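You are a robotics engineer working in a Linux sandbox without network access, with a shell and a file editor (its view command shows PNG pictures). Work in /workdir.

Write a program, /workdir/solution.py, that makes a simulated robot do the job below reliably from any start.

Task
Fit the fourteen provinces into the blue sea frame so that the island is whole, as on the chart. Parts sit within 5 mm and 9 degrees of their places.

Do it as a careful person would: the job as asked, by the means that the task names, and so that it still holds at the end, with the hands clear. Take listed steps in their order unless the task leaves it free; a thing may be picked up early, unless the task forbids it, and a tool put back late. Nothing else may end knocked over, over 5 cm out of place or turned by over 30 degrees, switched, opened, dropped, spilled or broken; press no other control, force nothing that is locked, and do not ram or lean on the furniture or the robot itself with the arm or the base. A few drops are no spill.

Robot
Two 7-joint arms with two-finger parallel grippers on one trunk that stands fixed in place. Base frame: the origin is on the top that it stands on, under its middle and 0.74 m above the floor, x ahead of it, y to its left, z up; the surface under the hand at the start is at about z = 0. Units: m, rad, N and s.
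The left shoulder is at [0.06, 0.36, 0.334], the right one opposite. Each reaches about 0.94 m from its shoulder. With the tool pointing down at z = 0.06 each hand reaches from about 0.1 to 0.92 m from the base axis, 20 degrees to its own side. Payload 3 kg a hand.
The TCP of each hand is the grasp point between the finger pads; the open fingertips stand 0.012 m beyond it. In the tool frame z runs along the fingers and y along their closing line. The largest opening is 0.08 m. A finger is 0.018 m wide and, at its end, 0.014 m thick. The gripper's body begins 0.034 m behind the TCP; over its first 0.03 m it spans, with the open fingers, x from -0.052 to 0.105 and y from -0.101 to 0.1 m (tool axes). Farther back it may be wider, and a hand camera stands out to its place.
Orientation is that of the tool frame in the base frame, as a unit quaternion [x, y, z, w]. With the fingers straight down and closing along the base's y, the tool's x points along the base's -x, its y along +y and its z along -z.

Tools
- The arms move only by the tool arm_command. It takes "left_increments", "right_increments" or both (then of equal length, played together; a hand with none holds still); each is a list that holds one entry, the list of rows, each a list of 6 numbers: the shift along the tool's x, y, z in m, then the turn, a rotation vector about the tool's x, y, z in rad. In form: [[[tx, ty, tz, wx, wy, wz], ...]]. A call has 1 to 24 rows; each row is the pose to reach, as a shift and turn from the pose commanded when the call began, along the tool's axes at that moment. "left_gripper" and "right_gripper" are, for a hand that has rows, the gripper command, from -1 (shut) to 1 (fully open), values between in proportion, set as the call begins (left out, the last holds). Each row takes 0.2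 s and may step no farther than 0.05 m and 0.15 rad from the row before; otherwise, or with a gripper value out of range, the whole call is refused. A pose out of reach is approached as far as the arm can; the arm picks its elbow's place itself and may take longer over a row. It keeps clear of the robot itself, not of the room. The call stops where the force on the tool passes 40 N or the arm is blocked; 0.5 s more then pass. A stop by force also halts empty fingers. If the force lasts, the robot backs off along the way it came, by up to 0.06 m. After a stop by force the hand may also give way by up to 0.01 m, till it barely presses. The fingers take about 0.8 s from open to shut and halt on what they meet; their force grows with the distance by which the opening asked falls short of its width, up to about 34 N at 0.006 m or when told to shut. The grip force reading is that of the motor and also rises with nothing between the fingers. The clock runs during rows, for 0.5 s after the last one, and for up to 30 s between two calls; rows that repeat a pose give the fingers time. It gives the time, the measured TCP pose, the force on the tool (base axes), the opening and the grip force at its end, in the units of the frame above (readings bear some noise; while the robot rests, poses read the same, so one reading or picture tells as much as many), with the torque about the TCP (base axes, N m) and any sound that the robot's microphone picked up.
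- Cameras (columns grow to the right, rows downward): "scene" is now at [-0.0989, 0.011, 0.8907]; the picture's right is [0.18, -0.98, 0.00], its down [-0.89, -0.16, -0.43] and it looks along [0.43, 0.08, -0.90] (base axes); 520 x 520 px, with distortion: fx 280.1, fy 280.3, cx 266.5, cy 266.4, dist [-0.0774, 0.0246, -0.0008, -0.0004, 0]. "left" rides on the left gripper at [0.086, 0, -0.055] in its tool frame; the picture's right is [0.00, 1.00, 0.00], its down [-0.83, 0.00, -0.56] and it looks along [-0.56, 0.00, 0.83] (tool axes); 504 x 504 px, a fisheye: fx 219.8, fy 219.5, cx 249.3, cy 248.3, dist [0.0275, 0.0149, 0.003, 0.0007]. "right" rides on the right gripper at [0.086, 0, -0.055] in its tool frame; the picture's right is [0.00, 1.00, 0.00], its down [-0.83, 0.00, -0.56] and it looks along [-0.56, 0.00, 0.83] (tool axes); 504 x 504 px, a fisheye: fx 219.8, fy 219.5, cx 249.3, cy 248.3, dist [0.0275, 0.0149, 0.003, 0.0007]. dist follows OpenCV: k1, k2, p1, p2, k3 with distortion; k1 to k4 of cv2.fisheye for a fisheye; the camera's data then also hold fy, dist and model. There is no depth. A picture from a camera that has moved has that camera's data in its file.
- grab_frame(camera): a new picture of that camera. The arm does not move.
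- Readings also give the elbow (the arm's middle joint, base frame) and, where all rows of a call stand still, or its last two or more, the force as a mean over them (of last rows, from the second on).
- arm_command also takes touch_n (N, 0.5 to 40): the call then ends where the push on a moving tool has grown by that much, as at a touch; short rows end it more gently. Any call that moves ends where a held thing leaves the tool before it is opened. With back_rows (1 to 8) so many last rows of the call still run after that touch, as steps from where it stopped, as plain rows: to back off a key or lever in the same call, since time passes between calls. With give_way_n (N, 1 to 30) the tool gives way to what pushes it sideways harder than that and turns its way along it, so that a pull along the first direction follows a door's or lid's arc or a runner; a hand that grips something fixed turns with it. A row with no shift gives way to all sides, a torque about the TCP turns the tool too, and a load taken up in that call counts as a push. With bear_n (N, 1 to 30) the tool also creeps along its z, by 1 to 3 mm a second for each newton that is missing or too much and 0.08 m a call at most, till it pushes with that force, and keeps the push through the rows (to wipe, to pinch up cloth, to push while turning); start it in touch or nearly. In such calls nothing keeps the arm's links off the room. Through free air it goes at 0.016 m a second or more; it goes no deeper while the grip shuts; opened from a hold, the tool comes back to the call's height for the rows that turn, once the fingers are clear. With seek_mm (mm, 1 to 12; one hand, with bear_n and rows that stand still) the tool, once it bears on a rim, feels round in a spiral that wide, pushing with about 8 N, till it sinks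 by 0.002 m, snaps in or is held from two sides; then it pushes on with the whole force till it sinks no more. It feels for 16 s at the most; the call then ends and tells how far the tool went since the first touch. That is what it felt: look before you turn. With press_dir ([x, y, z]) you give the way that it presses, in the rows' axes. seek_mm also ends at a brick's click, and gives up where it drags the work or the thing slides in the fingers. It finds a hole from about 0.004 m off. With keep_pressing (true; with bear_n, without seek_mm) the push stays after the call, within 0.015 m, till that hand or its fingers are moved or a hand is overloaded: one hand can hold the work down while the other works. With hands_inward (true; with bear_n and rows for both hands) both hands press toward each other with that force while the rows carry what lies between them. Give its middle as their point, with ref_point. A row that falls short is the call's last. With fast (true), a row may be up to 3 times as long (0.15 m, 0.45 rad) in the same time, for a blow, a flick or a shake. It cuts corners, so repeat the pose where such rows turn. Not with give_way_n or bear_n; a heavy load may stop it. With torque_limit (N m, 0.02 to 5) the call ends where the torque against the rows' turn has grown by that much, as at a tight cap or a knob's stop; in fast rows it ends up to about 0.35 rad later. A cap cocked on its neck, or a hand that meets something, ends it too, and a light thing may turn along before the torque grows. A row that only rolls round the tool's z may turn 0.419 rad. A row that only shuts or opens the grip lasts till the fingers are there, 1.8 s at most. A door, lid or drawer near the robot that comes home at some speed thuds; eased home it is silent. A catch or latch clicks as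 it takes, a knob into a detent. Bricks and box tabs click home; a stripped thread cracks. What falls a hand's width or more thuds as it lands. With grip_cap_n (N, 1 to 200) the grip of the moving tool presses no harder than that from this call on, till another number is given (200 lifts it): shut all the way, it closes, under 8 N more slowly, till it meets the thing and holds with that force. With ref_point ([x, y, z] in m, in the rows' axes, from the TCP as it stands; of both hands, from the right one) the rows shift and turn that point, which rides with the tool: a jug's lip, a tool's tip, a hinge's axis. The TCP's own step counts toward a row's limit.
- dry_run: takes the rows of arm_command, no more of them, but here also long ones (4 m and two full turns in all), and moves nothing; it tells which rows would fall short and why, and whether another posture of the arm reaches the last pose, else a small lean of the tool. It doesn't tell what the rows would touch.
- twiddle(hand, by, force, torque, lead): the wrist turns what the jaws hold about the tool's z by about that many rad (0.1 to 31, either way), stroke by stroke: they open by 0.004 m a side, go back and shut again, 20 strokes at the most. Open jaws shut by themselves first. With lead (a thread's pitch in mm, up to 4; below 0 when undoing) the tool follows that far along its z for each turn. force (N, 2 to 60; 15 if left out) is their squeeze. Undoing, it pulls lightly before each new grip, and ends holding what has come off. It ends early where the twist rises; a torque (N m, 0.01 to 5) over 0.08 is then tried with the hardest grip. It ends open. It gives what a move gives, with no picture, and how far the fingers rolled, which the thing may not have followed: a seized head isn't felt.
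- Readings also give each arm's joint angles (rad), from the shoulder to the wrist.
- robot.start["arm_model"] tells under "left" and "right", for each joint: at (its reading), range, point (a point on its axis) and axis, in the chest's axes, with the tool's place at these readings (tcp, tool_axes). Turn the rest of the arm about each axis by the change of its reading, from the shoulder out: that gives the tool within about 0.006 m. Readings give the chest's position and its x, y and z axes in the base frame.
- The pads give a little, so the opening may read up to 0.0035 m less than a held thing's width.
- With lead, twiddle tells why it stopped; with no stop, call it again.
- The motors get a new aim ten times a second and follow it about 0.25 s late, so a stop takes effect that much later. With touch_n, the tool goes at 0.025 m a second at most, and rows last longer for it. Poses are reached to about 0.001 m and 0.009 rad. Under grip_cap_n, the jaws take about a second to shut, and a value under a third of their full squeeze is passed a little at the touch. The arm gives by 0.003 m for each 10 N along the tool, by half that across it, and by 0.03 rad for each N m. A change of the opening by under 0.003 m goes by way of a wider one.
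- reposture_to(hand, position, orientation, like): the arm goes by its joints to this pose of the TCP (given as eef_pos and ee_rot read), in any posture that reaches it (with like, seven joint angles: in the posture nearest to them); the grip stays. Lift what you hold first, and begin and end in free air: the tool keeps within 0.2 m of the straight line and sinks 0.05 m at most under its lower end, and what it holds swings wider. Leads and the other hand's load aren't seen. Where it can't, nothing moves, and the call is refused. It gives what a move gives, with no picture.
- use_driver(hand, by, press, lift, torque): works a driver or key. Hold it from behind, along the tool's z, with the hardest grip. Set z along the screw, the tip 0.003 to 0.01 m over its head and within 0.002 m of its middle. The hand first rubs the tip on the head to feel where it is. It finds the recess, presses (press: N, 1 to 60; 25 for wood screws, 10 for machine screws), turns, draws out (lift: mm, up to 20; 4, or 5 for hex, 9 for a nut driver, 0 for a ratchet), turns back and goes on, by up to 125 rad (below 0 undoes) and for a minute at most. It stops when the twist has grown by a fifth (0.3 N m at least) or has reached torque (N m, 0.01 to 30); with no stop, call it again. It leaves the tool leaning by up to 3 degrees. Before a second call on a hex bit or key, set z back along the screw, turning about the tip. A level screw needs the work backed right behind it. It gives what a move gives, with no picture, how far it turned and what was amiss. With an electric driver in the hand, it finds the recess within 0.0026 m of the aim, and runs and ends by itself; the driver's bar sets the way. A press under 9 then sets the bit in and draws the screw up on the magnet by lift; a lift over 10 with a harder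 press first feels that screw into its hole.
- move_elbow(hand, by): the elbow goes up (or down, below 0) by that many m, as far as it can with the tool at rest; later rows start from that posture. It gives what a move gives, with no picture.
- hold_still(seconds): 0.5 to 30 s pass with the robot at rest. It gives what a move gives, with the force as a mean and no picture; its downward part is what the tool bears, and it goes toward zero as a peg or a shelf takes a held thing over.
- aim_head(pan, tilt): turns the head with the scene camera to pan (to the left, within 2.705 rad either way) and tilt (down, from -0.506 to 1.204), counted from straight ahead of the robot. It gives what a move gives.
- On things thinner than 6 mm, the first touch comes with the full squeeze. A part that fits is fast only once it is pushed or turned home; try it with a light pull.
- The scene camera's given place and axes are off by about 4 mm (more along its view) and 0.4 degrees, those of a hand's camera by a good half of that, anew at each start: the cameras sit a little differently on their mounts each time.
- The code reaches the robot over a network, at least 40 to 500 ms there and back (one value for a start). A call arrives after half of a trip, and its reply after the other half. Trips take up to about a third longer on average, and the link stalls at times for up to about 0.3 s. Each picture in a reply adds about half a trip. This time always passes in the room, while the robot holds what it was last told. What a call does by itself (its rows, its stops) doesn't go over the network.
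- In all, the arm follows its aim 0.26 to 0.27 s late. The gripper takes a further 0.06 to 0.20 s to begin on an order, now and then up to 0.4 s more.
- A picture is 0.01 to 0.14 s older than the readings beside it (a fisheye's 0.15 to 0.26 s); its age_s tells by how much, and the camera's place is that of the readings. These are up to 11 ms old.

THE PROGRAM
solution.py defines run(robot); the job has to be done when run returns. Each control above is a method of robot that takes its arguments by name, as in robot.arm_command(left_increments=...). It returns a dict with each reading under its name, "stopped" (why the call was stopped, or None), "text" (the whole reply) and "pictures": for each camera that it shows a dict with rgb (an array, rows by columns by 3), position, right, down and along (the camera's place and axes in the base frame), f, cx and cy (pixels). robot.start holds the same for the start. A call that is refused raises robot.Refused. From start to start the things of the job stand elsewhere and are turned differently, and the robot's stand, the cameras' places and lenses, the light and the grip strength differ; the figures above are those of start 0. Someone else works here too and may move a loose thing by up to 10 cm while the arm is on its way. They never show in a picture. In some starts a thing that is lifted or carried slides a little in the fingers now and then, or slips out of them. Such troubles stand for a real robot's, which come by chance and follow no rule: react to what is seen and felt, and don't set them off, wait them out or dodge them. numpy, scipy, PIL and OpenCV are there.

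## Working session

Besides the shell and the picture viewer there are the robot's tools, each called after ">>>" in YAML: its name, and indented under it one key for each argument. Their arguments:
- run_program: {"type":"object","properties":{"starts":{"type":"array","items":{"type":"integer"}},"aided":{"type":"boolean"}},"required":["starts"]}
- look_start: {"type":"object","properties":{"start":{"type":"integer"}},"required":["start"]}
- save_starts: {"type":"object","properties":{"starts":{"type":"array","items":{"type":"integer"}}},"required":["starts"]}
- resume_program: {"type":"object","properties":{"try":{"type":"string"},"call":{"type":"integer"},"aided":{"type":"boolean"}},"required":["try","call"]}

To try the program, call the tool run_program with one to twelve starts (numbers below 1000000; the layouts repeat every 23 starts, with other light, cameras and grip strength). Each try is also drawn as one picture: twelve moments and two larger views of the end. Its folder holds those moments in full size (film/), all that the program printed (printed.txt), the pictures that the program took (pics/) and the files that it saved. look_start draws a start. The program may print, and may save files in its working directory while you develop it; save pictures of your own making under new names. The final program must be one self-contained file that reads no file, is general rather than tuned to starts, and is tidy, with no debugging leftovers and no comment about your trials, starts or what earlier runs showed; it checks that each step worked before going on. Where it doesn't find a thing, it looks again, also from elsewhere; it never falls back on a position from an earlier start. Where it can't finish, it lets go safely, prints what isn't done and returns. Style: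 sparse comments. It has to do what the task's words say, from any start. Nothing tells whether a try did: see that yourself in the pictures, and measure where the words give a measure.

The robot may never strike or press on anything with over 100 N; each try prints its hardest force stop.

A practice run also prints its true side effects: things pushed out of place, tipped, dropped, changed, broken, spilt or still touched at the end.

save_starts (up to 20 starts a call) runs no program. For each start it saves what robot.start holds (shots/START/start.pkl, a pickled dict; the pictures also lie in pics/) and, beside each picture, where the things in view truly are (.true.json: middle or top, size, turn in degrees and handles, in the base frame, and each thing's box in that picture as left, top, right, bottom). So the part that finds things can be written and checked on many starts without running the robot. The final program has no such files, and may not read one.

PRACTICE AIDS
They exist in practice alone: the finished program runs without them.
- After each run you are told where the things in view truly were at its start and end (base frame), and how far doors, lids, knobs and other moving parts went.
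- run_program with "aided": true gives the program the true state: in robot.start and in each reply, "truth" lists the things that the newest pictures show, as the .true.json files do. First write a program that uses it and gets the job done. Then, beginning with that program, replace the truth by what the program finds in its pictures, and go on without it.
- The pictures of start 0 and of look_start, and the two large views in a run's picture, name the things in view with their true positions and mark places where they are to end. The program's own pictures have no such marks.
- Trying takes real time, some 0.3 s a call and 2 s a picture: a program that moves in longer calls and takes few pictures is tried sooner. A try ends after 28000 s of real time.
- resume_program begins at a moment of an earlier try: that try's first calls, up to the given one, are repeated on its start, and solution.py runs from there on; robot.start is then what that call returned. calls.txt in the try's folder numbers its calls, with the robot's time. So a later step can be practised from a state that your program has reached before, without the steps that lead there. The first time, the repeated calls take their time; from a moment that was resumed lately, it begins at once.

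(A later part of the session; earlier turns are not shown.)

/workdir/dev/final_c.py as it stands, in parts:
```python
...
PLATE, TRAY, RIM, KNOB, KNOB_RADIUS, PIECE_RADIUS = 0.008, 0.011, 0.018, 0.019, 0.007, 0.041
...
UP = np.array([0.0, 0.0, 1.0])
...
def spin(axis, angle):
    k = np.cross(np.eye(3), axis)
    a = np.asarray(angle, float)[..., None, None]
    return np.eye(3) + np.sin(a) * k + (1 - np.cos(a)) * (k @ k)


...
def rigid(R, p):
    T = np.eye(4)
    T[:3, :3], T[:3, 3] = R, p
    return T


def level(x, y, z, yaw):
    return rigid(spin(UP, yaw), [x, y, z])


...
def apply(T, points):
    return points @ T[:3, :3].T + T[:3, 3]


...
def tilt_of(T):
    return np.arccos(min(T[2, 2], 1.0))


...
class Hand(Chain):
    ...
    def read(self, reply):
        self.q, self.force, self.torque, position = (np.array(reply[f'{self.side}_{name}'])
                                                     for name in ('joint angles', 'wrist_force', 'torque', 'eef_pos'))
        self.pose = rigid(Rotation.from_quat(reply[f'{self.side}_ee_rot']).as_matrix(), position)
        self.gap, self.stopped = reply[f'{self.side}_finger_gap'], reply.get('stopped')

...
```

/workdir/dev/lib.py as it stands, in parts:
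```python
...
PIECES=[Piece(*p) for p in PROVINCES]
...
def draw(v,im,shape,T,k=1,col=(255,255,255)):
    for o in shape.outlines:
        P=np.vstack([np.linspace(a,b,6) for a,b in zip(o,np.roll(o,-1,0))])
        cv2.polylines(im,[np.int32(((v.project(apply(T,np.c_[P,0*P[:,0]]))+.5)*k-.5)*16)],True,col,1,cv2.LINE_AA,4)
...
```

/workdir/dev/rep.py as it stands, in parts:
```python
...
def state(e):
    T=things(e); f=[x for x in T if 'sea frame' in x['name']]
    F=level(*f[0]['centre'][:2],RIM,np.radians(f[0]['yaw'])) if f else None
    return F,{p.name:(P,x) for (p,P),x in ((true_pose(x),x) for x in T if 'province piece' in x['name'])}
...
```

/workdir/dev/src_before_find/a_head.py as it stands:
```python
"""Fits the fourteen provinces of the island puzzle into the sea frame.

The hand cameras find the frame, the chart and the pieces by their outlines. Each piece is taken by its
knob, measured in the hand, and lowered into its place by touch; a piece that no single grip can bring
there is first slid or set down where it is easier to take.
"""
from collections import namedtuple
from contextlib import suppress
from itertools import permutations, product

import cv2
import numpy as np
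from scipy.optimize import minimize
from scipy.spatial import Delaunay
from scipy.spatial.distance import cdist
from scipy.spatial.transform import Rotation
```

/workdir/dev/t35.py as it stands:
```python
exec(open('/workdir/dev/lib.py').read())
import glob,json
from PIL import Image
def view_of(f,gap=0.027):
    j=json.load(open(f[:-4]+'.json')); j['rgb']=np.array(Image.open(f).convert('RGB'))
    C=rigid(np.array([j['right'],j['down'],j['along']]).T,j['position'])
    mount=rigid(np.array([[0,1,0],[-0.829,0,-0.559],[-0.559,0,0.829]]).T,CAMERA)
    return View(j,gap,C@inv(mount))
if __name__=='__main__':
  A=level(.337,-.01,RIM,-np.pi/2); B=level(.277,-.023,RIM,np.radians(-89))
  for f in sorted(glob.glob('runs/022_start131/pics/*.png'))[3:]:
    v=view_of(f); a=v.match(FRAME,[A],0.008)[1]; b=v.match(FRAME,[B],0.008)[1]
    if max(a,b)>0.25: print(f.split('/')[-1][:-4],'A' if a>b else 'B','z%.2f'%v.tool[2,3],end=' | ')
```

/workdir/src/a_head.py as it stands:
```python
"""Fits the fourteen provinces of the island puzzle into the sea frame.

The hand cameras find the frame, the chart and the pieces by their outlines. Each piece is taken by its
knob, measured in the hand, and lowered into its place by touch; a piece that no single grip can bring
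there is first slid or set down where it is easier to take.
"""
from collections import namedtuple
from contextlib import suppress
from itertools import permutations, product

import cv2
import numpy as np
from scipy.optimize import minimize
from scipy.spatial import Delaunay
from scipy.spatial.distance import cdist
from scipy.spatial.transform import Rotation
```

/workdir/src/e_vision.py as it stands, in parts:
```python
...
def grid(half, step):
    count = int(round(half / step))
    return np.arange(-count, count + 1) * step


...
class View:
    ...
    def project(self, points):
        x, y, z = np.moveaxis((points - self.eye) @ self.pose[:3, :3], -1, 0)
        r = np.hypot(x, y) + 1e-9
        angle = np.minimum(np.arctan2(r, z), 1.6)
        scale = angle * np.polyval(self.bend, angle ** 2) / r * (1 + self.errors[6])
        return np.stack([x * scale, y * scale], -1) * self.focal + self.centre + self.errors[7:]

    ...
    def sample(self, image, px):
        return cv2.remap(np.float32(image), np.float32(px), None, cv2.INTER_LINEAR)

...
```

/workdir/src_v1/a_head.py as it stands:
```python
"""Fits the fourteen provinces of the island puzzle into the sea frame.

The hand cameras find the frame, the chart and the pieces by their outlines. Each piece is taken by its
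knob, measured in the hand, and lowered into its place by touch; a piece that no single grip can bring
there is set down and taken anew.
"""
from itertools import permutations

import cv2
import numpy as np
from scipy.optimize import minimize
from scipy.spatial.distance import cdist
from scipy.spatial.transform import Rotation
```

View /workdir/dev/lost.png

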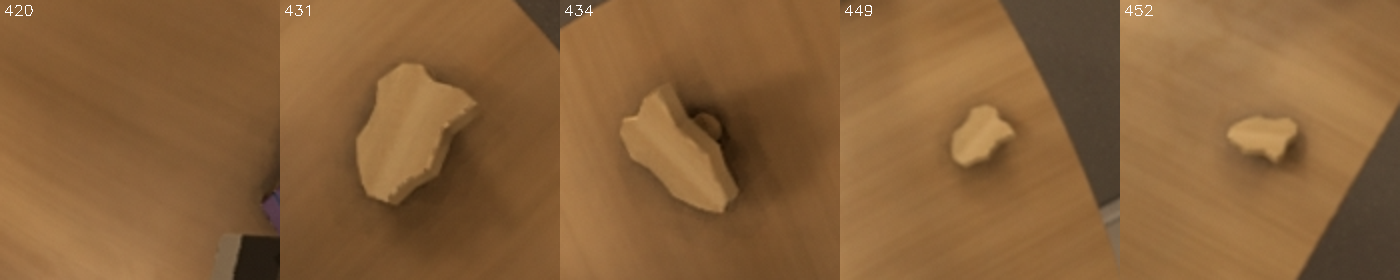

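```bash
cd /workdir; sed -n '372,388p' runs/023_start92015/calls.txt | tr '\n' ';'; ls runs/023_start92015/pics | grep png | tr '\n' ' ' | cut -c600-900; echo; ls runs/023_start92015/film; cat > dev/t41.py <<'E'
exec(open('/workdir/dev/rep.py').read().rsplit('if __name__',1)[0])
for d in ('018_start34','018_start43','019_start34','019_start43'):
    txt=open(f'runs/{d}/notes.txt').read().split('\n'); L=pickle.load(open(f'runs/{d}/log.pkl','rb'))
    for i,l in enumerate(txt):
        if 'stayed behind' in l or ('left the tool' in l and 'BLOCKED' in l):
            t=float(l.split()[0]); name=[x for x in txt[:i] if '== ' in x][-1]
            a=[e for e in L if e['clock']<t][-1]; b=[e for e in L if e['clock']>t][0]; n=a['tag'][1]
            print(d,l[:60],'|',name[:70],'|',state(a)[1][n][1]['centre'],state(a)[1][n][1]['yaw'],'->',state(b)[1].get(n,(0,{}))[1])
E
python3 dev/t41.py | cut -c1-330; grep -n "grip_cap" -r src src_v1 dev/*.py | head
```

```text
372 472.1 s reposture_to;373 473.2 s hold_still;374 473.3 s grab_frame;375 474.5 s reposture_to;376 475.9 s arm_command;377 476.8 s reposture_to;378 478.1 s arm_command;379 478.9 s reposture_to;380 479.9 s reposture_to;381 481.0 s arm_command;382 487.2 s reposture_to;383 488.3 s hold_still;384 488.4 s grab_frame;385 497.4 s reposture_to;386 498.5 s hold_still;387 498.7 s grab_frame;388 504.8 s reposture_to;6_right.png 289_right.png 299_right.png 303_right.png 311_right.png 322_right.png 326_right.png 335_right.png 340_right.png 350_right.png 353_right.png 362_right.png 368_right.png 378_right.png 381_right.png 391_right.png 394_right.png 403_right.png 406_right.png 416_right.png 420_right.png 431_right

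00_0s.png
01_34s.png
02_82s.png
03_120s.png
04_174s.png
05_270s.png
06_372s.png
07_572s.png
08_671s.png
09_787s.png
10_969s.png
11_1096s.png
018_start34   591 BLOCKED the left arm did not arrive: stopped (left han |   562 == inland red left direct 3.52 lean 0.30 [-0.083  0.672 -0.475   | [0.583, 0.711, 0.014] 146.0 -> {'name': 'red province piece', 'centre': [0.463, 0.681, 0.014], 'size': [0.062, 0.049, 0.027], 'yaw': -143.0, 'tilt': 0, 'foot_top_z': [0.0, 0.027]}
018_start43   580 BLOCKED it stayed behind |   565 == south-west pink left direct 3.95 lean 0.48 [-0.612 -0.026  0. | [0.233, 0.462, 0.014] 39.0 -> {'name': 'pink province piece', 'centre': [0.226, 0.465, 0.014], 'size': [0.062, 0.054, 0.027], 'yaw': 68.0, 'tilt': 0, 'foot_top_z': [0.0, 0.027]}
019_start34   613 BLOCKED it stayed behind |   597 == north-west yellow left direct 2.38 lean 0.30 [ 0.13   0.059 - | [0.338, 0.459, 0.014] -152.0 -> {'name': 'yellow province piece', 'centre': [0.334, 0.461, 0.014], 'size': [0.056, 0.051, 0.027], 'yaw': -152.0, 'tilt': 0, 'foot_top_z': [0.0, 0.027]}
019_start43   219 BLOCKED it stayed behind |   204 == southern red left direct 2.65 lean 0.30 [-0.199  0.123 -0.328 | [0.351, 0.524, 0.014] 93.0 -> {'name': 'red province piece', 'centre': [0.341, 0.505, 0.014], 'size': [0.057, 0.053, 0.027], 'yaw': 79.0, 'tilt': 0, 'foot_top_z': [0.0, 0.027]}
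```

```bash
cd /workdir; cat > src/ey_over.py <<'E'


def face_down_poses(piece):
    """How a piece can rest on its knob and one edge, with that edge toward -x."""
    outline = piece.outlines[0]
    for *normal, offset in ConvexHull(outline).equations:
        if np.ptp(outline[outline @ normal + offset > -0.001], axis=0).max() > 0.012:
            slope = np.arctan2(KNOB, -offset - KNOB_RADIUS)
            R = spin([0, 1, 0], np.pi - slope) @ spin(UP, -np.arctan2(normal[1], normal[0]))
            yield rigid(R, [0, 0, -offset * np.sin(slope)])


def find_face_down(views, piece, spot):
    """Finds the outline of a piece's bare back near a spot: the heading of its raised side, its pose and a score."""
    step, reach = 0.0015, 30
    xs, zs = grid(0.12 + reach * step, step), np.arange(40) * step
    edge, plain = np.zeros((2, len(zs), len(xs), len(xs)), np.float32)
    for view in views:
        light = cv2.GaussianBlur(np.log(np.maximum(view.rgb.sum(-1), 0) + 12), (0, 0), 0.7)
        contrast = np.minimum(np.hypot(*np.gradient(light)) / 0.04, 1) * view.clear
        for k, z in enumerate(zs):
            px = view.project(np.stack(np.meshgrid(xs + spot[0], xs + spot[1], [z]), -1)[:, :, 0])
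            edge[k] += view.sample(contrast, px)
            plain[k] += view.sample((1 - contrast) * view.clear * (view.labels == 0), px)

    def mean_over(volume, points):
        cells = np.int32(np.round(points / step)) + [reach, reach, 0]
        return np.mean([volume[k, j:j - 2 * reach or None, i:i - 2 * reach or None] for i, j, k in cells], 0) / len(views)
    back, results = piece.points[::3] - PLATE * UP, []
    for rest, heading in product(face_down_poses(piece), np.arange(72) * np.pi / 36):
        T = level(0, 0, 0, heading) @ rest
        scores = mean_over(edge, apply(T, back)) + mean_over(plain, apply(T, back[::2] * [0.6, 0.6, 1])) - 1
        _, score, _, (i, j) = cv2.minMaxLoc(scores)
        results.append((heading, level(spot[0] + xs[reach + i], spot[1] + xs[reach + j], 0, 0) @ T, score))
    return max(results, key=lambda result: result[2])
E
sed -i 's/from scipy.spatial import Delaunay/from scipy.spatial import ConvexHull, Delaunay/' src/a_head.py
cat > dev/t42.py <<'E'
exec(open('/workdir/dev/t35.py').read().rsplit('if __name__',1)[0])
for p in PIECES: print(p.name,[int(np.degrees(np.pi-tilt_of(T))) for T in face_down_poses(p)],[int(1e3*np.ptp(apply(T,p.points)[:,1])) for T in face_down_poses(p)],'top %.3f'%max(apply(T,p.points-PLATE*UP)[:,2].max() for T in face_down_poses(p)),'%.3f'%max(np.linalg.norm(apply(T,p.points-PLATE*UP)[:,:2],axis=1).max() for T in face_down_poses(p)))
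p=[p for p in PIECES if p.name=='western purple'][0]; ims=[]
for a,b in ((431,434),(597,605),(697,707)):
    vs=[view_of(glob.glob(f'runs/023_start92015/pics/{n}_*.png')[0]) for n in (a,b)]
    t=time.time(); h,T,s=find_face_down(vs,p,[.328,.341]); print(a,b,'%.0f'%np.degrees(h),T[:3,3],'%.0f'%np.degrees(tilt_of(T)),'%.2f'%s,'%.1fs'%(time.time()-t))
    if a<600:
      for v in vs:
        im=cv2.resize(np.clip(v.rgb,0,255).astype(np.uint8),None,fx=2,fy=2); draw(v,im,p,T@level(0,0,-PLATE,0),2); px=np.int32(v.project(T[None,:3,3])[0]*2)
        ims.append(im[px[1]-130:px[1]+130,px[0]-130:px[0]+130])
Image.fromarray(np.hstack(ims)).save('dev/lost.png')
E
python3 dev/t42.py
```

```text
south-east teal [54, 51, 47, 39, 40, 45, 39, 42] [61, 62, 68, 45, 49, 57, 43, 58] top 0.045 0.036
eastern purple [43, 38, 48, 37, 39, 44, 47, 47] [68, 53, 63, 59, 53, 63, 62, 62] top 0.048 0.037
eastern green [41, 41, 41, 43, 40, 44] [57, 60, 56, 62, 61, 62] top 0.048 0.036
southern red [46, 42, 53, 48, 46, 50, 43] [49, 52, 55, 52, 59, 53, 50] top 0.047 0.034
north-east pink [35, 49, 40, 47, 50, 41, 44] [48, 69, 54, 69, 66, 54, 57] top 0.047 0.037
inland yellow [42, 49, 42, 39, 46, 43] [55, 60, 58, 58, 57, 62] top 0.046 0.033
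inland teal [44, 52, 52, 42, 42, 46] [58, 60, 60, 60, 59, 58] top 0.049 0.034
northern green [39, 48, 46, 45, 45, 44] [60, 65, 61, 63, 56, 57] top 0.049 0.036
north-west yellow [47, 51, 46, 48, 51, 51] [51, 58, 51, 64, 60, 60] top 0.044 0.035
inland red [37, 43, 51, 51, 46] [46, 53, 60, 60, 56] top 0.044 0.033
southern orange [37, 46, 48, 47, 52, 47, 59, 57] [47, 62, 50, 51, 59, 62, 65, 64] top 0.050 0.036
western purple [46, 49, 50, 48] [49, 55, 58, 57] top 0.046 0.033
western orange [39, 42, 40, 41, 45, 46] [57, 61, 73, 64, 69, 69] top 0.048 0.038
south-west pink [43, 44, 42, 38, 47, 46] [59, 63, 57, 54, 71, 65] top 0.046 0.038
431 434 25 [0.301  0.4115 0.0175] 130 0.71 1.4s
597 605 25 [0.301  0.413  0.0175] 130 0.58 1.3s
697 707 25 [0.301  0.4145 0.0175] 130 0.56 1.2s
```

View /workdir/dev/lost.png

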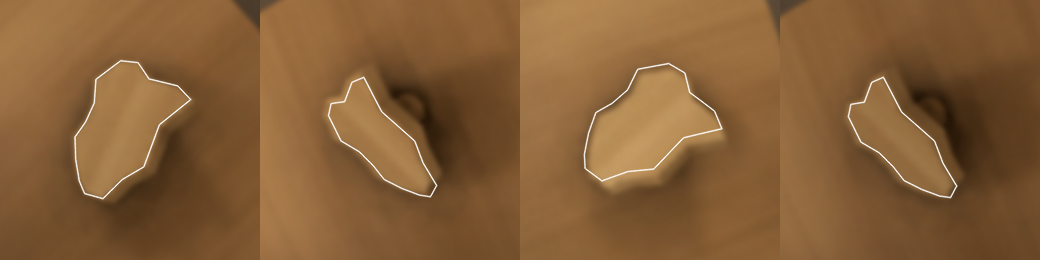

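```bash
cd /workdir && ls src dev | head -120 && wc -l src/* solution.py && cmp solution.py dev/final_c.py && echo same
```

```text
dev:
armexp.py
cal0.npy
chart_mosaic.npy
chk.py
coast0.npy
e1.py
e2.py
ends.png
exp3.py
exp4.py
exp5.py
exp5b.py
exp6.py
feas.py
final_a.py
final_b.py
final_c.py
frame.pkl
frame_mosaic.npy
geo.py
jig.pkl
kin.py
lay.py
lib.py
lost.png
m0.png
m1.png
mb.py
mb1.py
mb2.py
mb3.py
mb4.py
mb5.py
mb6.py
mb7.py
mc0.txt
mc1.txt
mkmodel.py
model.pkl
mont.py
pieces.pkl
pink.png
rep.py
s115.png
sabotage.txt
src_before_find
t1.py
t10.py
t11.py
t12.py
t13.py
t14.py
t15.py
t16.py
t17.py
t18.py
t19.py
t2.py
t20.py
t21.py
t22.py
t23.py
t24.py
t25.py
t26.py
t3.py
t30.py
t31.py
t32.py
t33.py
t34.py
t35.py
t36.py
t37.py
t38.py
t39.py
t4.py
t40.py
t41.py
t42.py
t5.py
t6.py
t7.py
t8.py
t9.py
tidy.py
truth.py
v1.py
v2.py

src:
a_head.py
b_model.py
c_geom.py
cz_debug.py
d_arm.py
e_vision.py
ey_over.py
ez_tray.py
f_hand.py
fz_grips.py
g_job.py
    17 src/a_head.py
    47 src/b_model.py
    72 src/c_geom.py
     5 src/cz_debug.py
   227 src/d_arm.py
   254 src/e_vision.py
    35 src/ey_over.py
    57 src/ez_tray.py
   142 src/f_hand.py
    49 src/fz_grips.py
   578 src/g_job.py
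  1390 solution.py
  2873 total
same
```

```bash
cd /workdir && cat src/g_job.py
```

```text
HOVER, CARRY = 0.04, 0.05
Plan = namedtuple('Plan', 'cost hand grip first last goal')


def carried(T):
    """A piece's pose at carrying height."""
    return level(*T[:2, 3], CARRY + PLATE, yaw_of(T))


def on_table(T):
    return T[2, 3] < PLATE + 0.001


class Job:
    def __init__(self, robot):
        self.room = Room()
        self.hands = [Hand(robot, side, self.room) for side in ('left', 'right')]
        self.hands[0].mate, self.hands[1].mate = self.hands[::-1]
        self.pieces = [Piece(*province) for province in PROVINCES]
        self.tray = Tray(self.pieces)
        self.frame, self.table, self.chart_score = None, None, 0.45
        self.rng = np.random.default_rng(0)

    def loose(self):
        return [piece for piece in self.pieces if piece.seat is None]

    def able(self):
        return [hand for hand in self.hands if hand.calibrated]

    def known(self, but=None):
        """The pieces that have been seen, with their poses."""
        return [(piece, piece.pose if piece.seat is None else self.frame @ piece.seat)
                for piece in self.pieces if piece is not but and piece.pose is not None]

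    def knobs(self, but=None):
        return np.reshape([T[:3, 3] + (KNOB - 0.005) * T[:3, 2] for _, T in self.known(but)], (-1, 3))

    def map_room(self, but=None):
        self.room.frame, self.room.knobs = self.frame, self.knobs(but)

    def is_free(self, points, margin, but):
        """Whether points on the table are that far from the frame and from the other pieces."""
        taken = [apply(T, scale * piece.points)[:, :2] for piece, T in self.known(but) for scale in (0.4, 1)]
        near = cdist(points[:, :2], np.vstack([np.zeros((0, 2)), *taken])).min(1, initial=1)
        return ~on_frame(self.frame, points, margin) & (near > margin)

    # Seeing

    def look_at(self, point, height, yaws=ALL_YAWS[::2], hands=None):
        """A view of a point, or None if no arm gets there."""
        point = np.array([point[0], point[1], 0])
        options = [(*hand.vantage(point, height, yaws), hand) for hand in hands or self.hands]
        cost, q, hand = min(options, key=lambda option: option[0])
        if q is None:
            return None
        try:
            hand.mate.park()
            hand.travel(q)
        except Blocked as trouble:
            note('look_at blocked', trouble)  # dbg
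            return None
        return hand.look()

    def take_in(self, view):
        """Adds what a view shows of the chart, the frame and the loose pieces on the table."""
        if self.chart_score < 0.62:
            chart, score = find_chart(view)
            if score > self.chart_score:
                self.room.chart, self.chart_score = chart, score
                self.room.wall = chart[0, 3] + CHART_DEPTH + CHART_HALF_WIDTH * abs(chart[0, 0])
                note('chart', chart[:2, 3], np.degrees(yaw_of(chart)), score)  # dbg
        if self.frame is None:
            self.frame = find_frame(view)
            if self.frame is not None: note('frame', self.frame[:2, 3], np.degrees(yaw_of(self.frame)))  # dbg
        for colour in {piece.colour for piece in self.loose() if piece.trust < 0.55}:
            kinds = [piece for piece in self.pieces if piece.colour == colour]
            for spot in view.spots(colour, PLATE):
                if self.room.chart is not None and self.room.distance(spot) < 0:
                    continue
                if self.frame is not None and on_frame(self.frame, spot):
                    continue
                piece, T, trust = recognise(view, kinds, spot)
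                if trust > piece.trust and piece.seat is None:
                    piece.pose, piece.trust = T, trust
                    note('  seen', piece.name, T[:2, 3], '%.0f %.2f' % (np.degrees(yaw_of(T)), trust))  # dbg

    def survey(self, wanted, yaws):
        """Looks over the table till the frame, the chart and the wanted pieces are known."""
        rows = ((0.36, (0.25, 0.52, 0.8, 0, -0.22, -0.45)), (0.17, (-0.55, -0.14, 0.14, 0.58, 0.85)),
                (0.55, (0.8, 0.5, 0.2, -0.1, -0.4)))
        for point in ((x, y) for x, ys in rows for y in ys):
            if self.frame is not None and self.room.chart is not None and all(p.trust > 0.3 for p in wanted):
                return
            if self.frame is None or abs(point[1] - self.frame[1, 3]) < 0.6:
                TAG[0] = ('survey', point)  # dbg
                view = self.look_at(point, 0.4 if point[0] > 0.3 else 0.3, yaws)
                note('survey', point, None if view is None else view.eye)  # dbg
                if view:
                    self.take_in(view)

    def find_stray(self, view, piece, spot):
        """Looks around a spot for a piece that may lie aslant or on top of others."""
        T, score = view.match(piece, turned(level(*spot[:2], RIM + 0.005, 0), np.pi, 0.12), 0.12)
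        T, score, share = find_aslant(view, piece, T)
        twin = any(other.colour == piece.colour and other.trust and apart(T, pose)[0] < 0.02
                   for other, pose in self.known(piece))
        note('  stray', piece.name, T[:3, 3], 'tilt %.0f score %.2f share %.2f' % (np.degrees(tilt_of(T)), score, share))  # dbg
        if score > 0.55 and share > 0.35 and not twin and self.room.distance(T[:3, 3]) > 0:
            piece.pose, piece.trust = T, 0.35

    def find_near(self, piece, spot):
        """Looks at a spot from two sides; returns whether the piece was found."""
        for side in (0, np.pi):
            TAG[0] = ('find', piece.name)  # dbg
            view = self.look_at(spot, 0.2, side + grid(1.2, 0.4))
            if view:
                self.take_in(view)
                if not piece.trust:
                    self.find_stray(view, piece, spot)
            if piece.trust:
                return True
        return False

    def find(self, piece):
        """Looks for a piece near its last pose, on the frame, all over the table, and on top of the others."""
        if not any(self.find_near(piece, T[:3, 3]) for T in (piece.pose, self.frame) if T is not None):
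            self.survey([piece], ALL_YAWS[::2])
        return piece.trust or any(self.find_near(piece, other.pose[:3, 3]) for other in self.loose() if other.trust)

    def calibrate(self, hand):
        """Finds the errors of a hand's camera from views of the frame from four sides."""
        TAG[0] = ('calib',)  # dbg
        for height in (0.16, 0.2, 0.18):
            views = [self.look_at(self.frame[:3, 3], height, side + grid(0.6, 0.3), [hand])
                     for side in np.arange(-1, 3) * np.pi / 2]
            if any(views):
                errors, frame, share = calibrate([view for view in views if view], self.frame)
                note('calibrated', hand.side, sum(map(bool, views)), errors[:6] * 1000, frame[:2, 3], np.degrees(yaw_of(frame)), share)  # dbg
                if share > 0.72:
                    hand.errors, hand.calibrated, self.frame = errors, True, frame
                    return

    def track_frame(self, view):
        """Updates the frame's pose, and the view's height and tilt; returns how far the corners have moved."""
        T, share = fit([view], FRAME, self.frame)
        if share < 0.5:
            other = view.match(FRAME, turned(self.frame, 0.8, 0.04), 0.13)[0]
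            T, share = max((T, share), fit([view], FRAME, other), key=lambda result: result[1])
        if share < 0.25:
            raise Blocked('the frame is not in view')
        T = view.level_by(FRAME, T)
        distance, turn = apart(T, self.frame)
        note('  frame share %.2f moved' % share, off(self.frame, T))  # dbg
        self.frame = T
        return distance + 0.17 * turn

    def locate(self, view, piece):
        """Updates a loose piece's pose from a near view; returns how far it has moved."""
        T, score = view.match(piece, turned(level(*piece.pose[:2, 3], PLATE, yaw_of(piece.pose)), 0.12, 0.06), 0.02)
        T, share = fit([view], piece, T)
        found = score > 0.25 and share > 0.7 and not on_frame(self.frame, T[:3, 3])
        if not found:
            T, score, share = find_aslant(view, piece, piece.pose)
            found = score > 0.55 and share > 0.35
        note('  locate %.2f %.2f' % (score, share), off(piece.pose, T), T[:3, 3])  # dbg
        if not found:
            piece.trust = 0
            self.take_in(view)
            raise Blocked('it is not where it was')
        (distance, turn), piece.pose = apart(T, piece.pose), T
        return distance + 0.04 * turn

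    def measure_load(self, hand, view, piece):
        """Updates the held piece's pose in the fingers."""
        expected = hand.pose @ hand.load
        jaws = level(0, 0, 0.014, np.arctan2(-hand.load[1, 0], hand.load[1, 1]))
        slid, turning = [0.002, 0.002, 0.002, 0, 0.05, 0.05], [0.002, 0.002, 0, 0, 0, 0.05]
        T, share = fit([view], piece, expected, slid, jaws)
        if share < 0.6:
            other = view.match(piece, turned(expected, 0.6, 0.05), 0.008)[0]
            T, share = max((T, share), fit([view], piece, other, slid, jaws), key=lambda result: result[1])
        D = inv(expected) @ T
        free = T  # dbg
        if abs(D[2, 3]) < 0.001 and tilt_of(D) < 0.045:
            T, share = fit([view], piece, expected @ level(*D[:2, 3], 0, yaw_of(D)), turning)
        note('  load %.2f gap %.4f' % (share, hand.gap), off(expected @ jaws, T @ jaws), off(expected @ jaws, free @ jaws))  # dbg
        if share < 0.3 or not hand.holds():
            raise Blocked('it is not in the fingers as it should be')
        hand.load = inv(hand.pose) @ T

    def watch(self, hand, piece):
        """Measures the frame and the held piece in one picture; returns how far the frame has moved."""
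        view = hand.look()
        moved = self.track_frame(view)
        self.measure_load(hand, view, piece)
        return moved

    def seat_in(self, view, piece):
        """Where in the frame a view shows a placed piece, and the score."""
        T, score = view.match(piece, turned(self.frame @ piece.seat, 0.16, 0.04), 0.007)
        T = fit([view], piece, T, [0.001, 0.001, 0, 0, 0, 0.02], reaches=(3, 2))[0]
        return inv(self.frame) @ T, score

    def unseat(self, piece):
        piece.pose, piece.trust, piece.seat = self.frame @ piece.seat, 0, None

    def check_seat(self, view, piece):
        """Updates the seats around a piece just let go; one that is not flat shows away from where it was put."""
        self.track_frame(view)
        for other in self.pieces:
            if other.seat is not None and apart(other.home, piece.home)[0] < 0.08:
                T, score = self.seat_in(view, other)
                note('    seat %-18s %.2f' % (other.name, score), off(other.home, other.seat), off(other.home, T))  # dbg
                if score > 0.45 and apart(T, other.seat)[0] < 0.0033:
                    other.seat = T
                elif other is piece:
                    self.unseat(piece)
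        if piece.seat is None:
            raise Blocked('it does not lie flat in its place')

    def inspect(self):
        """Looks at the island from two sides; a piece that is not flat in its place counts as loose again."""
        TAG[0] = ('inspect',)  # dbg
        sights = {piece: [] for piece in self.pieces if piece.seat is not None}
        for side in (0, np.pi):
            view = self.look_at(self.frame[:3, 3], 0.22, side + grid(1.2, 0.3), self.able())
            if view:
                self.track_frame(view)
                for piece in sights:
                    sights[piece].append(self.seat_in(view, piece))
        for piece, found in sights.items():
            seats = [T for T, score in found if score > max(0.35, 0.6 * max(score for _, score in found))]
            errors = [apart(T, piece.home) for T in seats]
            note('inspect %-18s' % piece.name, np.array([f[1] for f in found]), *[off(piece.home, T) for T in seats], off(piece.home, piece.seat))  # dbg
            flat = seats and apart(seats[0], seats[-1])[0] < 0.0033
            if found and not (flat and (np.mean(errors, 0) < [0.0046, 0.14]).all()):
                note('UNSEATED', piece.name)  # dbg
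                self.unseat(piece)

    # Planning

    def plans(self, start, goals, grips, hands, failed=()):
        """For each grip that brings a thing from start to one of the goals, the best way to do so."""
        for hand in hands:
            hand.mind(PARK)
            usable = [(grip, *first) for grip, first in zip(grips, hand.choices([start @ grip.pose for grip in grips]))
                      if len(first[0])] if grips else []
            for goal in goals if usable else []:
                lasts = hand.choices([goal @ grip.pose for grip, _, _ in usable])
                for (grip, first, first_cost), (last, last_cost) in zip(usable, lasts):
                    if len(last):
                        cost = ((first_cost + 0.3 * hand.effort(first, hand.q))[:, None] + last_cost
                                + hand.effort(first[:, None], last))
                        i, j = np.unravel_index(cost.argmin(), cost.shape)
                        doubt = sum(3 for other, pose in failed if other is hand and apart(pose, grip.pose)[1] < 0.4)
                        yield Plan(cost.min() + grip.cost + doubt, hand, grip, first[i], last[j], goal)

    def proved(self, plan, start, sliding):
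        """The plan with the posture that hovers over the start as its first; None if a part of the way is not clear."""
        hand, grip = plan.hand, plan.grip.pose

        def follow(q, A, B):
            return None if q is None else hand.hover(q, A @ grip, B @ grip, -0.002)
        over = follow(plan.first, start, raised(start, HOVER))
        if sliding:
            ends = [follow(follow(plan.first, start, plan.goal), plan.goal, raised(plan.goal, HOVER))]
        else:
            ends = [follow(plan.first, start, carried(start)), follow(plan.last, plan.goal, carried(plan.goal))]
        if all(q is not None for q in [over, *ends]) and (sliding or hand.route(*ends, inv(grip), 16)):
            return plan._replace(first=over)
        return None

    def plan(self, start, goals, grip_sets, hands, failed=(), sliding=False):
        """The best plan, or None."""
        best = None
        for grips, good in grip_sets:
            plans = sorted(self.plans(start, goals, grips, hands, failed), key=lambda plan: plan.cost)
            for plan in plans[:200 if sliding else 16]:
                if best and plan.cost > best.cost:
                    break
                best = self.proved(plan, start, sliding) or best
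            if best and best.cost < good:
                break
        return best

    def free_spots(self, piece):
        """A few places in the open to set a piece down, among those where the pieces lay."""
        spots = np.array([(x, y, PLATE) for x in np.arange(0.1, 0.6, 0.02) for y in np.arange(-0.6, 1, 0.02)])
        spots = spots[self.is_free(spots, PIECE_RADIUS + 0.015, piece) & (self.table.find_simplex(spots[:, :2]) >= 0)]
        feet = cdist(spots, [hand.foot for hand in self.hands] + [np.zeros(3)])
        cost = (10 * np.maximum(0.26 - feet, 0).sum(1) + 10 * np.maximum(0.13 - self.room.distance(spots), 0)
                + 5 * np.maximum(feet - 0.8, 0).sum(1) + np.linalg.norm(spots - self.frame[:3, 3], axis=1))
        chosen = []
        for spot in spots[np.argsort(cost)]:
            if len(chosen) < 3 and all(np.linalg.norm(spot - other) > 0.12 for other in chosen):
                chosen.append(spot)
        return [level(*spot, yaw_of(piece.pose) + turn) for spot in chosen for turn in np.arange(4) * np.pi / 2]

    def dragging_plan(self, piece):
        """A plan to draw a piece a little toward the open, by its knob or else by its plate."""
        pinches = []
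        for grip in plate_grips(piece) if on_table(piece.pose) else []:
            fingers = np.outer([-1, 1], [0, grip.width / 2 + FINGER_ROOM, 0])
            if self.is_free(apply(piece.pose @ grip.pose, fingers), 0.012, piece).all():
                pinches.append(grip)
        for reach in (0.04, 0.025, 0.012):
            goals = [level(*reach * spin(UP, yaw)[:, 0], 0) @ piece.pose for yaw in ALL_YAWS]
            goals = sorted(goals, key=lambda T: self.crowding(T[None, :3, 3]) - 0.3 * T[0, 3])[:7]
            goals = [T for T in goals if self.is_free(apply(T, piece.points), 0.005, piece).all()][:2]
            plan = self.plan(piece.pose, goals, ANY_GRIPS + [(pinches, np.inf)], self.hands, piece.failed, sliding=True)
            if plan:
                return plan
        return None

    # Handling

    def approach(self, plan):
        plan.hand.mate.park()
        plan.hand.fingers(plan.grip.width + FINGER_ROOM)
        plan.hand.travel(plan.first)

    def grasp(self, hand, T, grip):
        """Goes down on a thing at pose T, and shuts the fingers."""
        goal = T @ grip.pose
        hand.posture_at(goal, -0.003)
        hand.shift(rigid(goal[:3, :3], goal[:3, 3] + 0.022 * T[:3, 2]))
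        if not hand.move(rigid(goal[:3, :3], goal[:3, 3] + 0.004 * T[:3, 2]), touch_n=5):
            raise Blocked('the fingers met something')
        hand.shift(goal)
        before = hand.pose  # dbg
        hand.fingers(0)
        note('  grip', off(goal, before), off(goal, hand.pose), '%.4f of %.4f' % (hand.gap, grip.width))  # dbg
        if abs(hand.gap + 0.0015 - grip.width) > 0.002 + 0.1 * grip.width:
            raise Blocked('the fingers missed it')

    def release(self, hand):
        hand.load = None
        hand.fingers(min(max(hand.gap + 0.0015, 2 * KNOB_RADIUS) + FINGER_ROOM, 0.08))
        if TAG[0][0] == 'seated': TAG[0] = ('opened', TAG[0][1]); hand.look()  # dbg
        hand.rise(CARRY + 0.022)

    def close_in(self, piece, plan):
        """Hovers over a piece till a near view confirms its pose."""
        self.approach(plan)
        TAG[0] = ('hover', piece.name)  # dbg
        for _ in range(3):
            if self.locate(plan.hand.look(), piece) < 0.006:
                break
            plan.hand.shift(raised(piece.pose @ plan.grip.pose, HOVER))

    def pick(self, piece, plan):
        hand = plan.hand
        self.close_in(piece, plan)
        self.grasp(hand, piece.pose, plan.grip)
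        hand.load = inv(hand.pose) @ piece.pose
        hand.put(raised(piece.pose, 0.012))
        hand.put(carried(piece.pose))
        if not hand.holds():
            raise Blocked('it stayed behind')

    def drag(self, start, plan):
        """Slides a thing over the table; returns its new pose."""
        hand = plan.hand
        self.grasp(hand, start, plan.grip)
        hand.move(plan.goal @ plan.grip.pose, 0.005, touch_n=25)
        T = hand.pose @ inv(plan.grip.pose)
        self.release(hand)
        return level(*T[:2, 3], start[2, 3], yaw_of(T))

    def carry(self, hand, goal):
        """Takes the load to carrying height over a pose."""
        hand.mind(hand.mate.q)
        low, high = goal @ inv(hand.load), carried(goal) @ inv(hand.load)
        (postures, costs), = hand.choices([low], least=-0.004)
        for q in postures[np.argsort(costs + hand.effort(postures, hand.q))[:8]]:
            over = hand.hover(q, low, high, -0.006)
            if over is not None and hand.route(hand.q, over, hand.load, 60):
                return hand.travel(over)
        raise Blocked(f'the {hand.side} arm cannot take it there')

    def set_down(self, hand, piece):
        """Lowers the load till it touches, and lets go."""
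        for _ in range(3):
            if not hand.move(raised(hand.pose, PLATE - 0.004 - (hand.pose @ hand.load)[2, 3]), 0.004, touch_n=3):
                break
        piece.pose, piece.trust = hand.pose @ hand.load, 0.5
        note('  set down', piece.pose[:3, 3])  # dbg
        self.release(hand)

    def miss(self, hand, piece, force, torque):
        """The step in the piece's axes (x, y, turn) that takes it off the rim on which it bears."""
        lever = np.cross(UP, torque + np.cross([0, 0, 0.022], force)) / max(force[2], 3)
        spot = apply(inv(hand.load), hand.pose[:3, :3].T @ lever) * [1, 1, 0]
        k = np.argmax(unit(piece.points) @ spot)
        inward = np.cross(UP, piece.tangents[k])
        note('    bears at', spot[:2] * 1000, 'rim', piece.points[k, :2] * 1000, force, torque)  # dbg
        sure = min(np.linalg.norm(spot) / np.linalg.norm(piece.points[k]), 1)
        return 0.0007 * sure * np.r_[inward[:2], np.cross(piece.points[k], inward)[2] / 0.04 ** 2]

    def enter(self, hand, piece, entry):
        """Gets the piece down between its neighbours; where it lands on a rim, it is moved away from that."""
        offset = np.zeros(3)
        for _ in range(12):
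            aim = entry @ level(*offset[:2], 0, offset[2])
            hand.put(raised(self.frame @ aim, PLATE + 0.003))
            TAG[0] = ('low', piece.name)  # dbg
            if self.watch(hand, piece) > 0.01:
                raise Blocked('the frame has moved')
            hand.put(raised(self.frame @ aim, PLATE + 0.001))
            force, torque = hand.force, hand.torque
            note('  above', off(self.frame @ entry, hand.pose @ hand.load))  # dbg
            if all(hand.put(raised(self.frame @ aim, height)) < 0.0014 for height in (PLATE - 0.0022, PLATE - 0.0042)):
                note('  IN after', _, off(self.frame @ entry, hand.pose @ hand.load), hand.force - force)  # dbg
                return
            note('  perched', off(self.frame @ entry, hand.pose @ hand.load))  # dbg
            D = inv(self.frame @ entry) @ hand.pose @ hand.load
            step = self.miss(hand, piece, hand.force - force, hand.torque - torque)
            offset = 0.8 * np.r_[D[:2, 3], yaw_of(D)] + step + self.rng.normal(0, [0.00015, 0.00015, 0.005])
        raise Blocked('it does not go in')

    def insert(self, hand, piece):
        TAG[0] = ('over', piece.name)  # dbg
        for _ in range(3):
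            self.carry(hand, self.frame @ piece.home)
            if self.watch(hand, piece) < 0.01:
                break
            self.map_room(piece)
        entry, seat = self.tray.way_in(piece)
        note('  play %.2f' % self.tray.play, off(piece.home, entry), off(piece.home, seat))  # dbg
        self.enter(hand, piece, entry)
        hand.put(raised(self.frame @ seat, 0.002))
        note('  slid', off(self.frame @ seat, hand.pose @ hand.load), hand.force)  # dbg
        short = hand.put(raised(self.frame @ seat, -0.0007))
        note('  floor', off(self.frame @ seat, hand.pose @ hand.load), hand.force)  # dbg
        if short > 0.0037:
            raise Blocked('it does not go down')
        D = inv(self.frame) @ hand.pose @ hand.load
        piece.seat = level(*D[:2, 3], piece.home[2, 3], yaw_of(D))
        TAG[0] = ('seated', piece.name); hand.look()  # dbg
        self.release(hand)
        TAG[0] = ('placed', piece.name)  # dbg
        self.check_seat(hand.look(), piece)

    def draw_out(self, piece, plan):
        note('== drag', piece.name, plan.hand.side, plan.goal[:2, 3], '%.2f lean %.2f width %.3f' % (plan.cost, plan.grip.pose[2, 0], plan.grip.width), plan.first)  # dbg
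        self.close_in(piece, plan)
        piece.pose = self.drag(piece.pose, plan)
        self.locate(plan.hand.look(), piece)

    def next_plan(self, piece):
        """The plan for a piece, and its kind: 'fit' it, or first 'drag' or 'carry' it to where it is easier to take."""
        direct = self.plan(piece.pose, [self.frame @ piece.home], EXACT_GRIPS, self.able(), piece.failed)
        if direct and direct.cost < 6 + 4 * piece.detours:
            return direct, 'fit'
        slide = self.crowding(piece.pose[None, :3, 3]) > 0 and self.dragging_plan(piece)
        spots = [T for T in self.free_spots(piece) if max(np.divide(apart(T, piece.pose), (0.05, 0.5))) > 1]
        detour = slide or self.plan(piece.pose, spots, ANY_GRIPS, self.hands, piece.failed)
        if detour and (not direct or detour.cost + 1.5 < direct.cost):
            return detour, 'drag' if slide else 'carry'
        if not direct:
            raise Blocked('it is out of reach')
        return direct, 'fit'

    def bring(self, piece):
        """One go at a piece."""
        self.map_room(piece)
        plan, kind = self.next_plan(piece)
        if kind != 'drag': note('==', piece.name, plan.hand.side, 'direct' if kind == 'fit' else plan.goal[:2, 3], '%.2f lean %.2f' % (plan.cost, plan.grip.pose[2, 0]), plan.first, plan.last)  # dbg
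        piece.failed.append((plan.hand, plan.grip.pose))
        if kind == 'drag':
            self.draw_out(piece, plan)
        elif kind == 'fit':
            self.pick(piece, plan)
            self.insert(plan.hand, piece)
        else:
            self.pick(piece, plan)
            self.carry(plan.hand, plan.goal)
            self.set_down(plan.hand, piece)
            piece.detours += 1
        piece.failed.clear()

    def recover(self, piece):
        """After a failed step, gets the hands free and clear."""
        for hand in self.hands:
            if hand.holds():
                hand.rise(hand.pose[2, 3] + CARRY + PLATE - (hand.pose @ hand.load)[2, 3])
                for spot in self.free_spots(piece) + [piece.pose] * int(on_table(piece.pose)):
                    with suppress(Blocked):
                        if hand.holds():
                            self.carry(hand, spot)
                        break
            if hand.holds():
                self.set_down(hand, piece)
            elif hand.load is not None:
                piece.pose, piece.trust = level(*(hand.pose @ hand.load)[:2, 3], PLATE, 0), 0
            if hand.opening == 0:
                self.release(hand)
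            hand.rise(CARRY + 0.022)

    def crowding(self, points):
        """By how much any of some points is too near to the arms' feet or the mast."""
        return (np.array([0.17, 0.17, 0.12]) - cdist(points, [hand.foot for hand in self.hands] + [np.zeros(3)])).max()

    def free_frame(self):
        """Where places in the frame are too near to the robot, draws it a little toward the open, by its rim."""
        places = np.array([piece.home[:3, 3] for piece in self.pieces])
        if self.crowding(apply(self.frame, places)) < 0.018:
            return

        def cost(T):
            pushed = np.maximum(PIECE_RADIUS - cdist(apply(T, FRAME.points), self.knobs()).min(0), 0).sum()
            return max(self.crowding(apply(T, places)), 0) + 0.3 * pushed + 0.1 * apart(T, self.frame)[0]
        shifts = [level(x, y, 0, 0) for x, y in product(grid(0.04, 0.005), repeat=2) if np.hypot(x, y) < 0.04]
        self.map_room()
        goal = min((T @ self.frame for T in shifts), key=cost)
        plan = self.plan(self.frame, [goal], [(rim_grips(), np.inf)], self.hands, sliding=True)
        note('free frame', plan and (plan.goal[:2, 3] - self.frame[:2, 3], plan.hand.side, plan.cost, plan.grip.pose[:3, 3]))  # dbg
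        if plan:
            self.approach(plan)
            TAG[0] = ('rim',)  # dbg
            self.track_frame(plan.hand.look())
            self.frame = self.drag(self.frame, plan)
            self.track_frame(plan.hand.look())

    def prepare(self):
        for hand in self.hands:
            hand.fingers(2 * KNOB_RADIUS + FINGER_ROOM)
            hand.rise(0.36)
        for hand in self.hands:
            self.take_in(hand.look())
        self.survey(self.pieces, grid(0.5, 0.5))
        self.survey([], ALL_YAWS[::2])
        if self.frame is None or self.room.chart is None:
            raise Blocked('the frame and the chart are not both to be seen')
        things = np.vstack([self.knobs()[:, :2], apply(self.frame, np.c_[SEA[0], np.zeros(4)])[:, :2]])
        self.table = Delaunay(things)
        self.room.span = things[:, 1].min() - 0.15, things[:, 1].max() + 0.15
        self.room.wall = max(self.room.wall, things[:, 0].max() + PIECE_RADIUS)
        for hand in sorted(self.hands, key=lambda hand: np.abs(hand.q - PARK).max() < 0.3):
            self.calibrate(hand)
        try:
            self.free_frame()
        except Blocked as trouble:
            note('BLOCKED', trouble)  # dbg
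            self.recover(None)

    def work(self):
        self.prepare()
        for _ in range(3):
            for piece in self.loose():
                for _ in range(7):
                    if piece.seat is not None or not (piece.trust or self.find(piece)):
                        break
                    try:
                        self.bring(piece)
                    except Blocked as trouble:
                        note('BLOCKED', trouble)  # dbg
                        print(f'The {piece.name} province needs another go: {trouble}.')
                        self.recover(piece)
            self.inspect()
            if not self.loose():
                break


def run(robot):
    job = Job(robot)
    CLOCK[:], JOB[:] = job.hands, [job]  # dbg
    OUT[:] = [open('notes.txt', 'w')]  # dbg
    for step in (job.work, *(hand.park for hand in job.hands)):
        try:
            step()
        except (Blocked, robot.Refused) as trouble:
            print('Stopped:', trouble)
        finally:  # dbg
            pickle.dump(LOG, open('log.pkl', 'wb'))  # dbg
    for piece in job.loose():
        print(f'Not done: the {piece.name} province is not in its place.')
```

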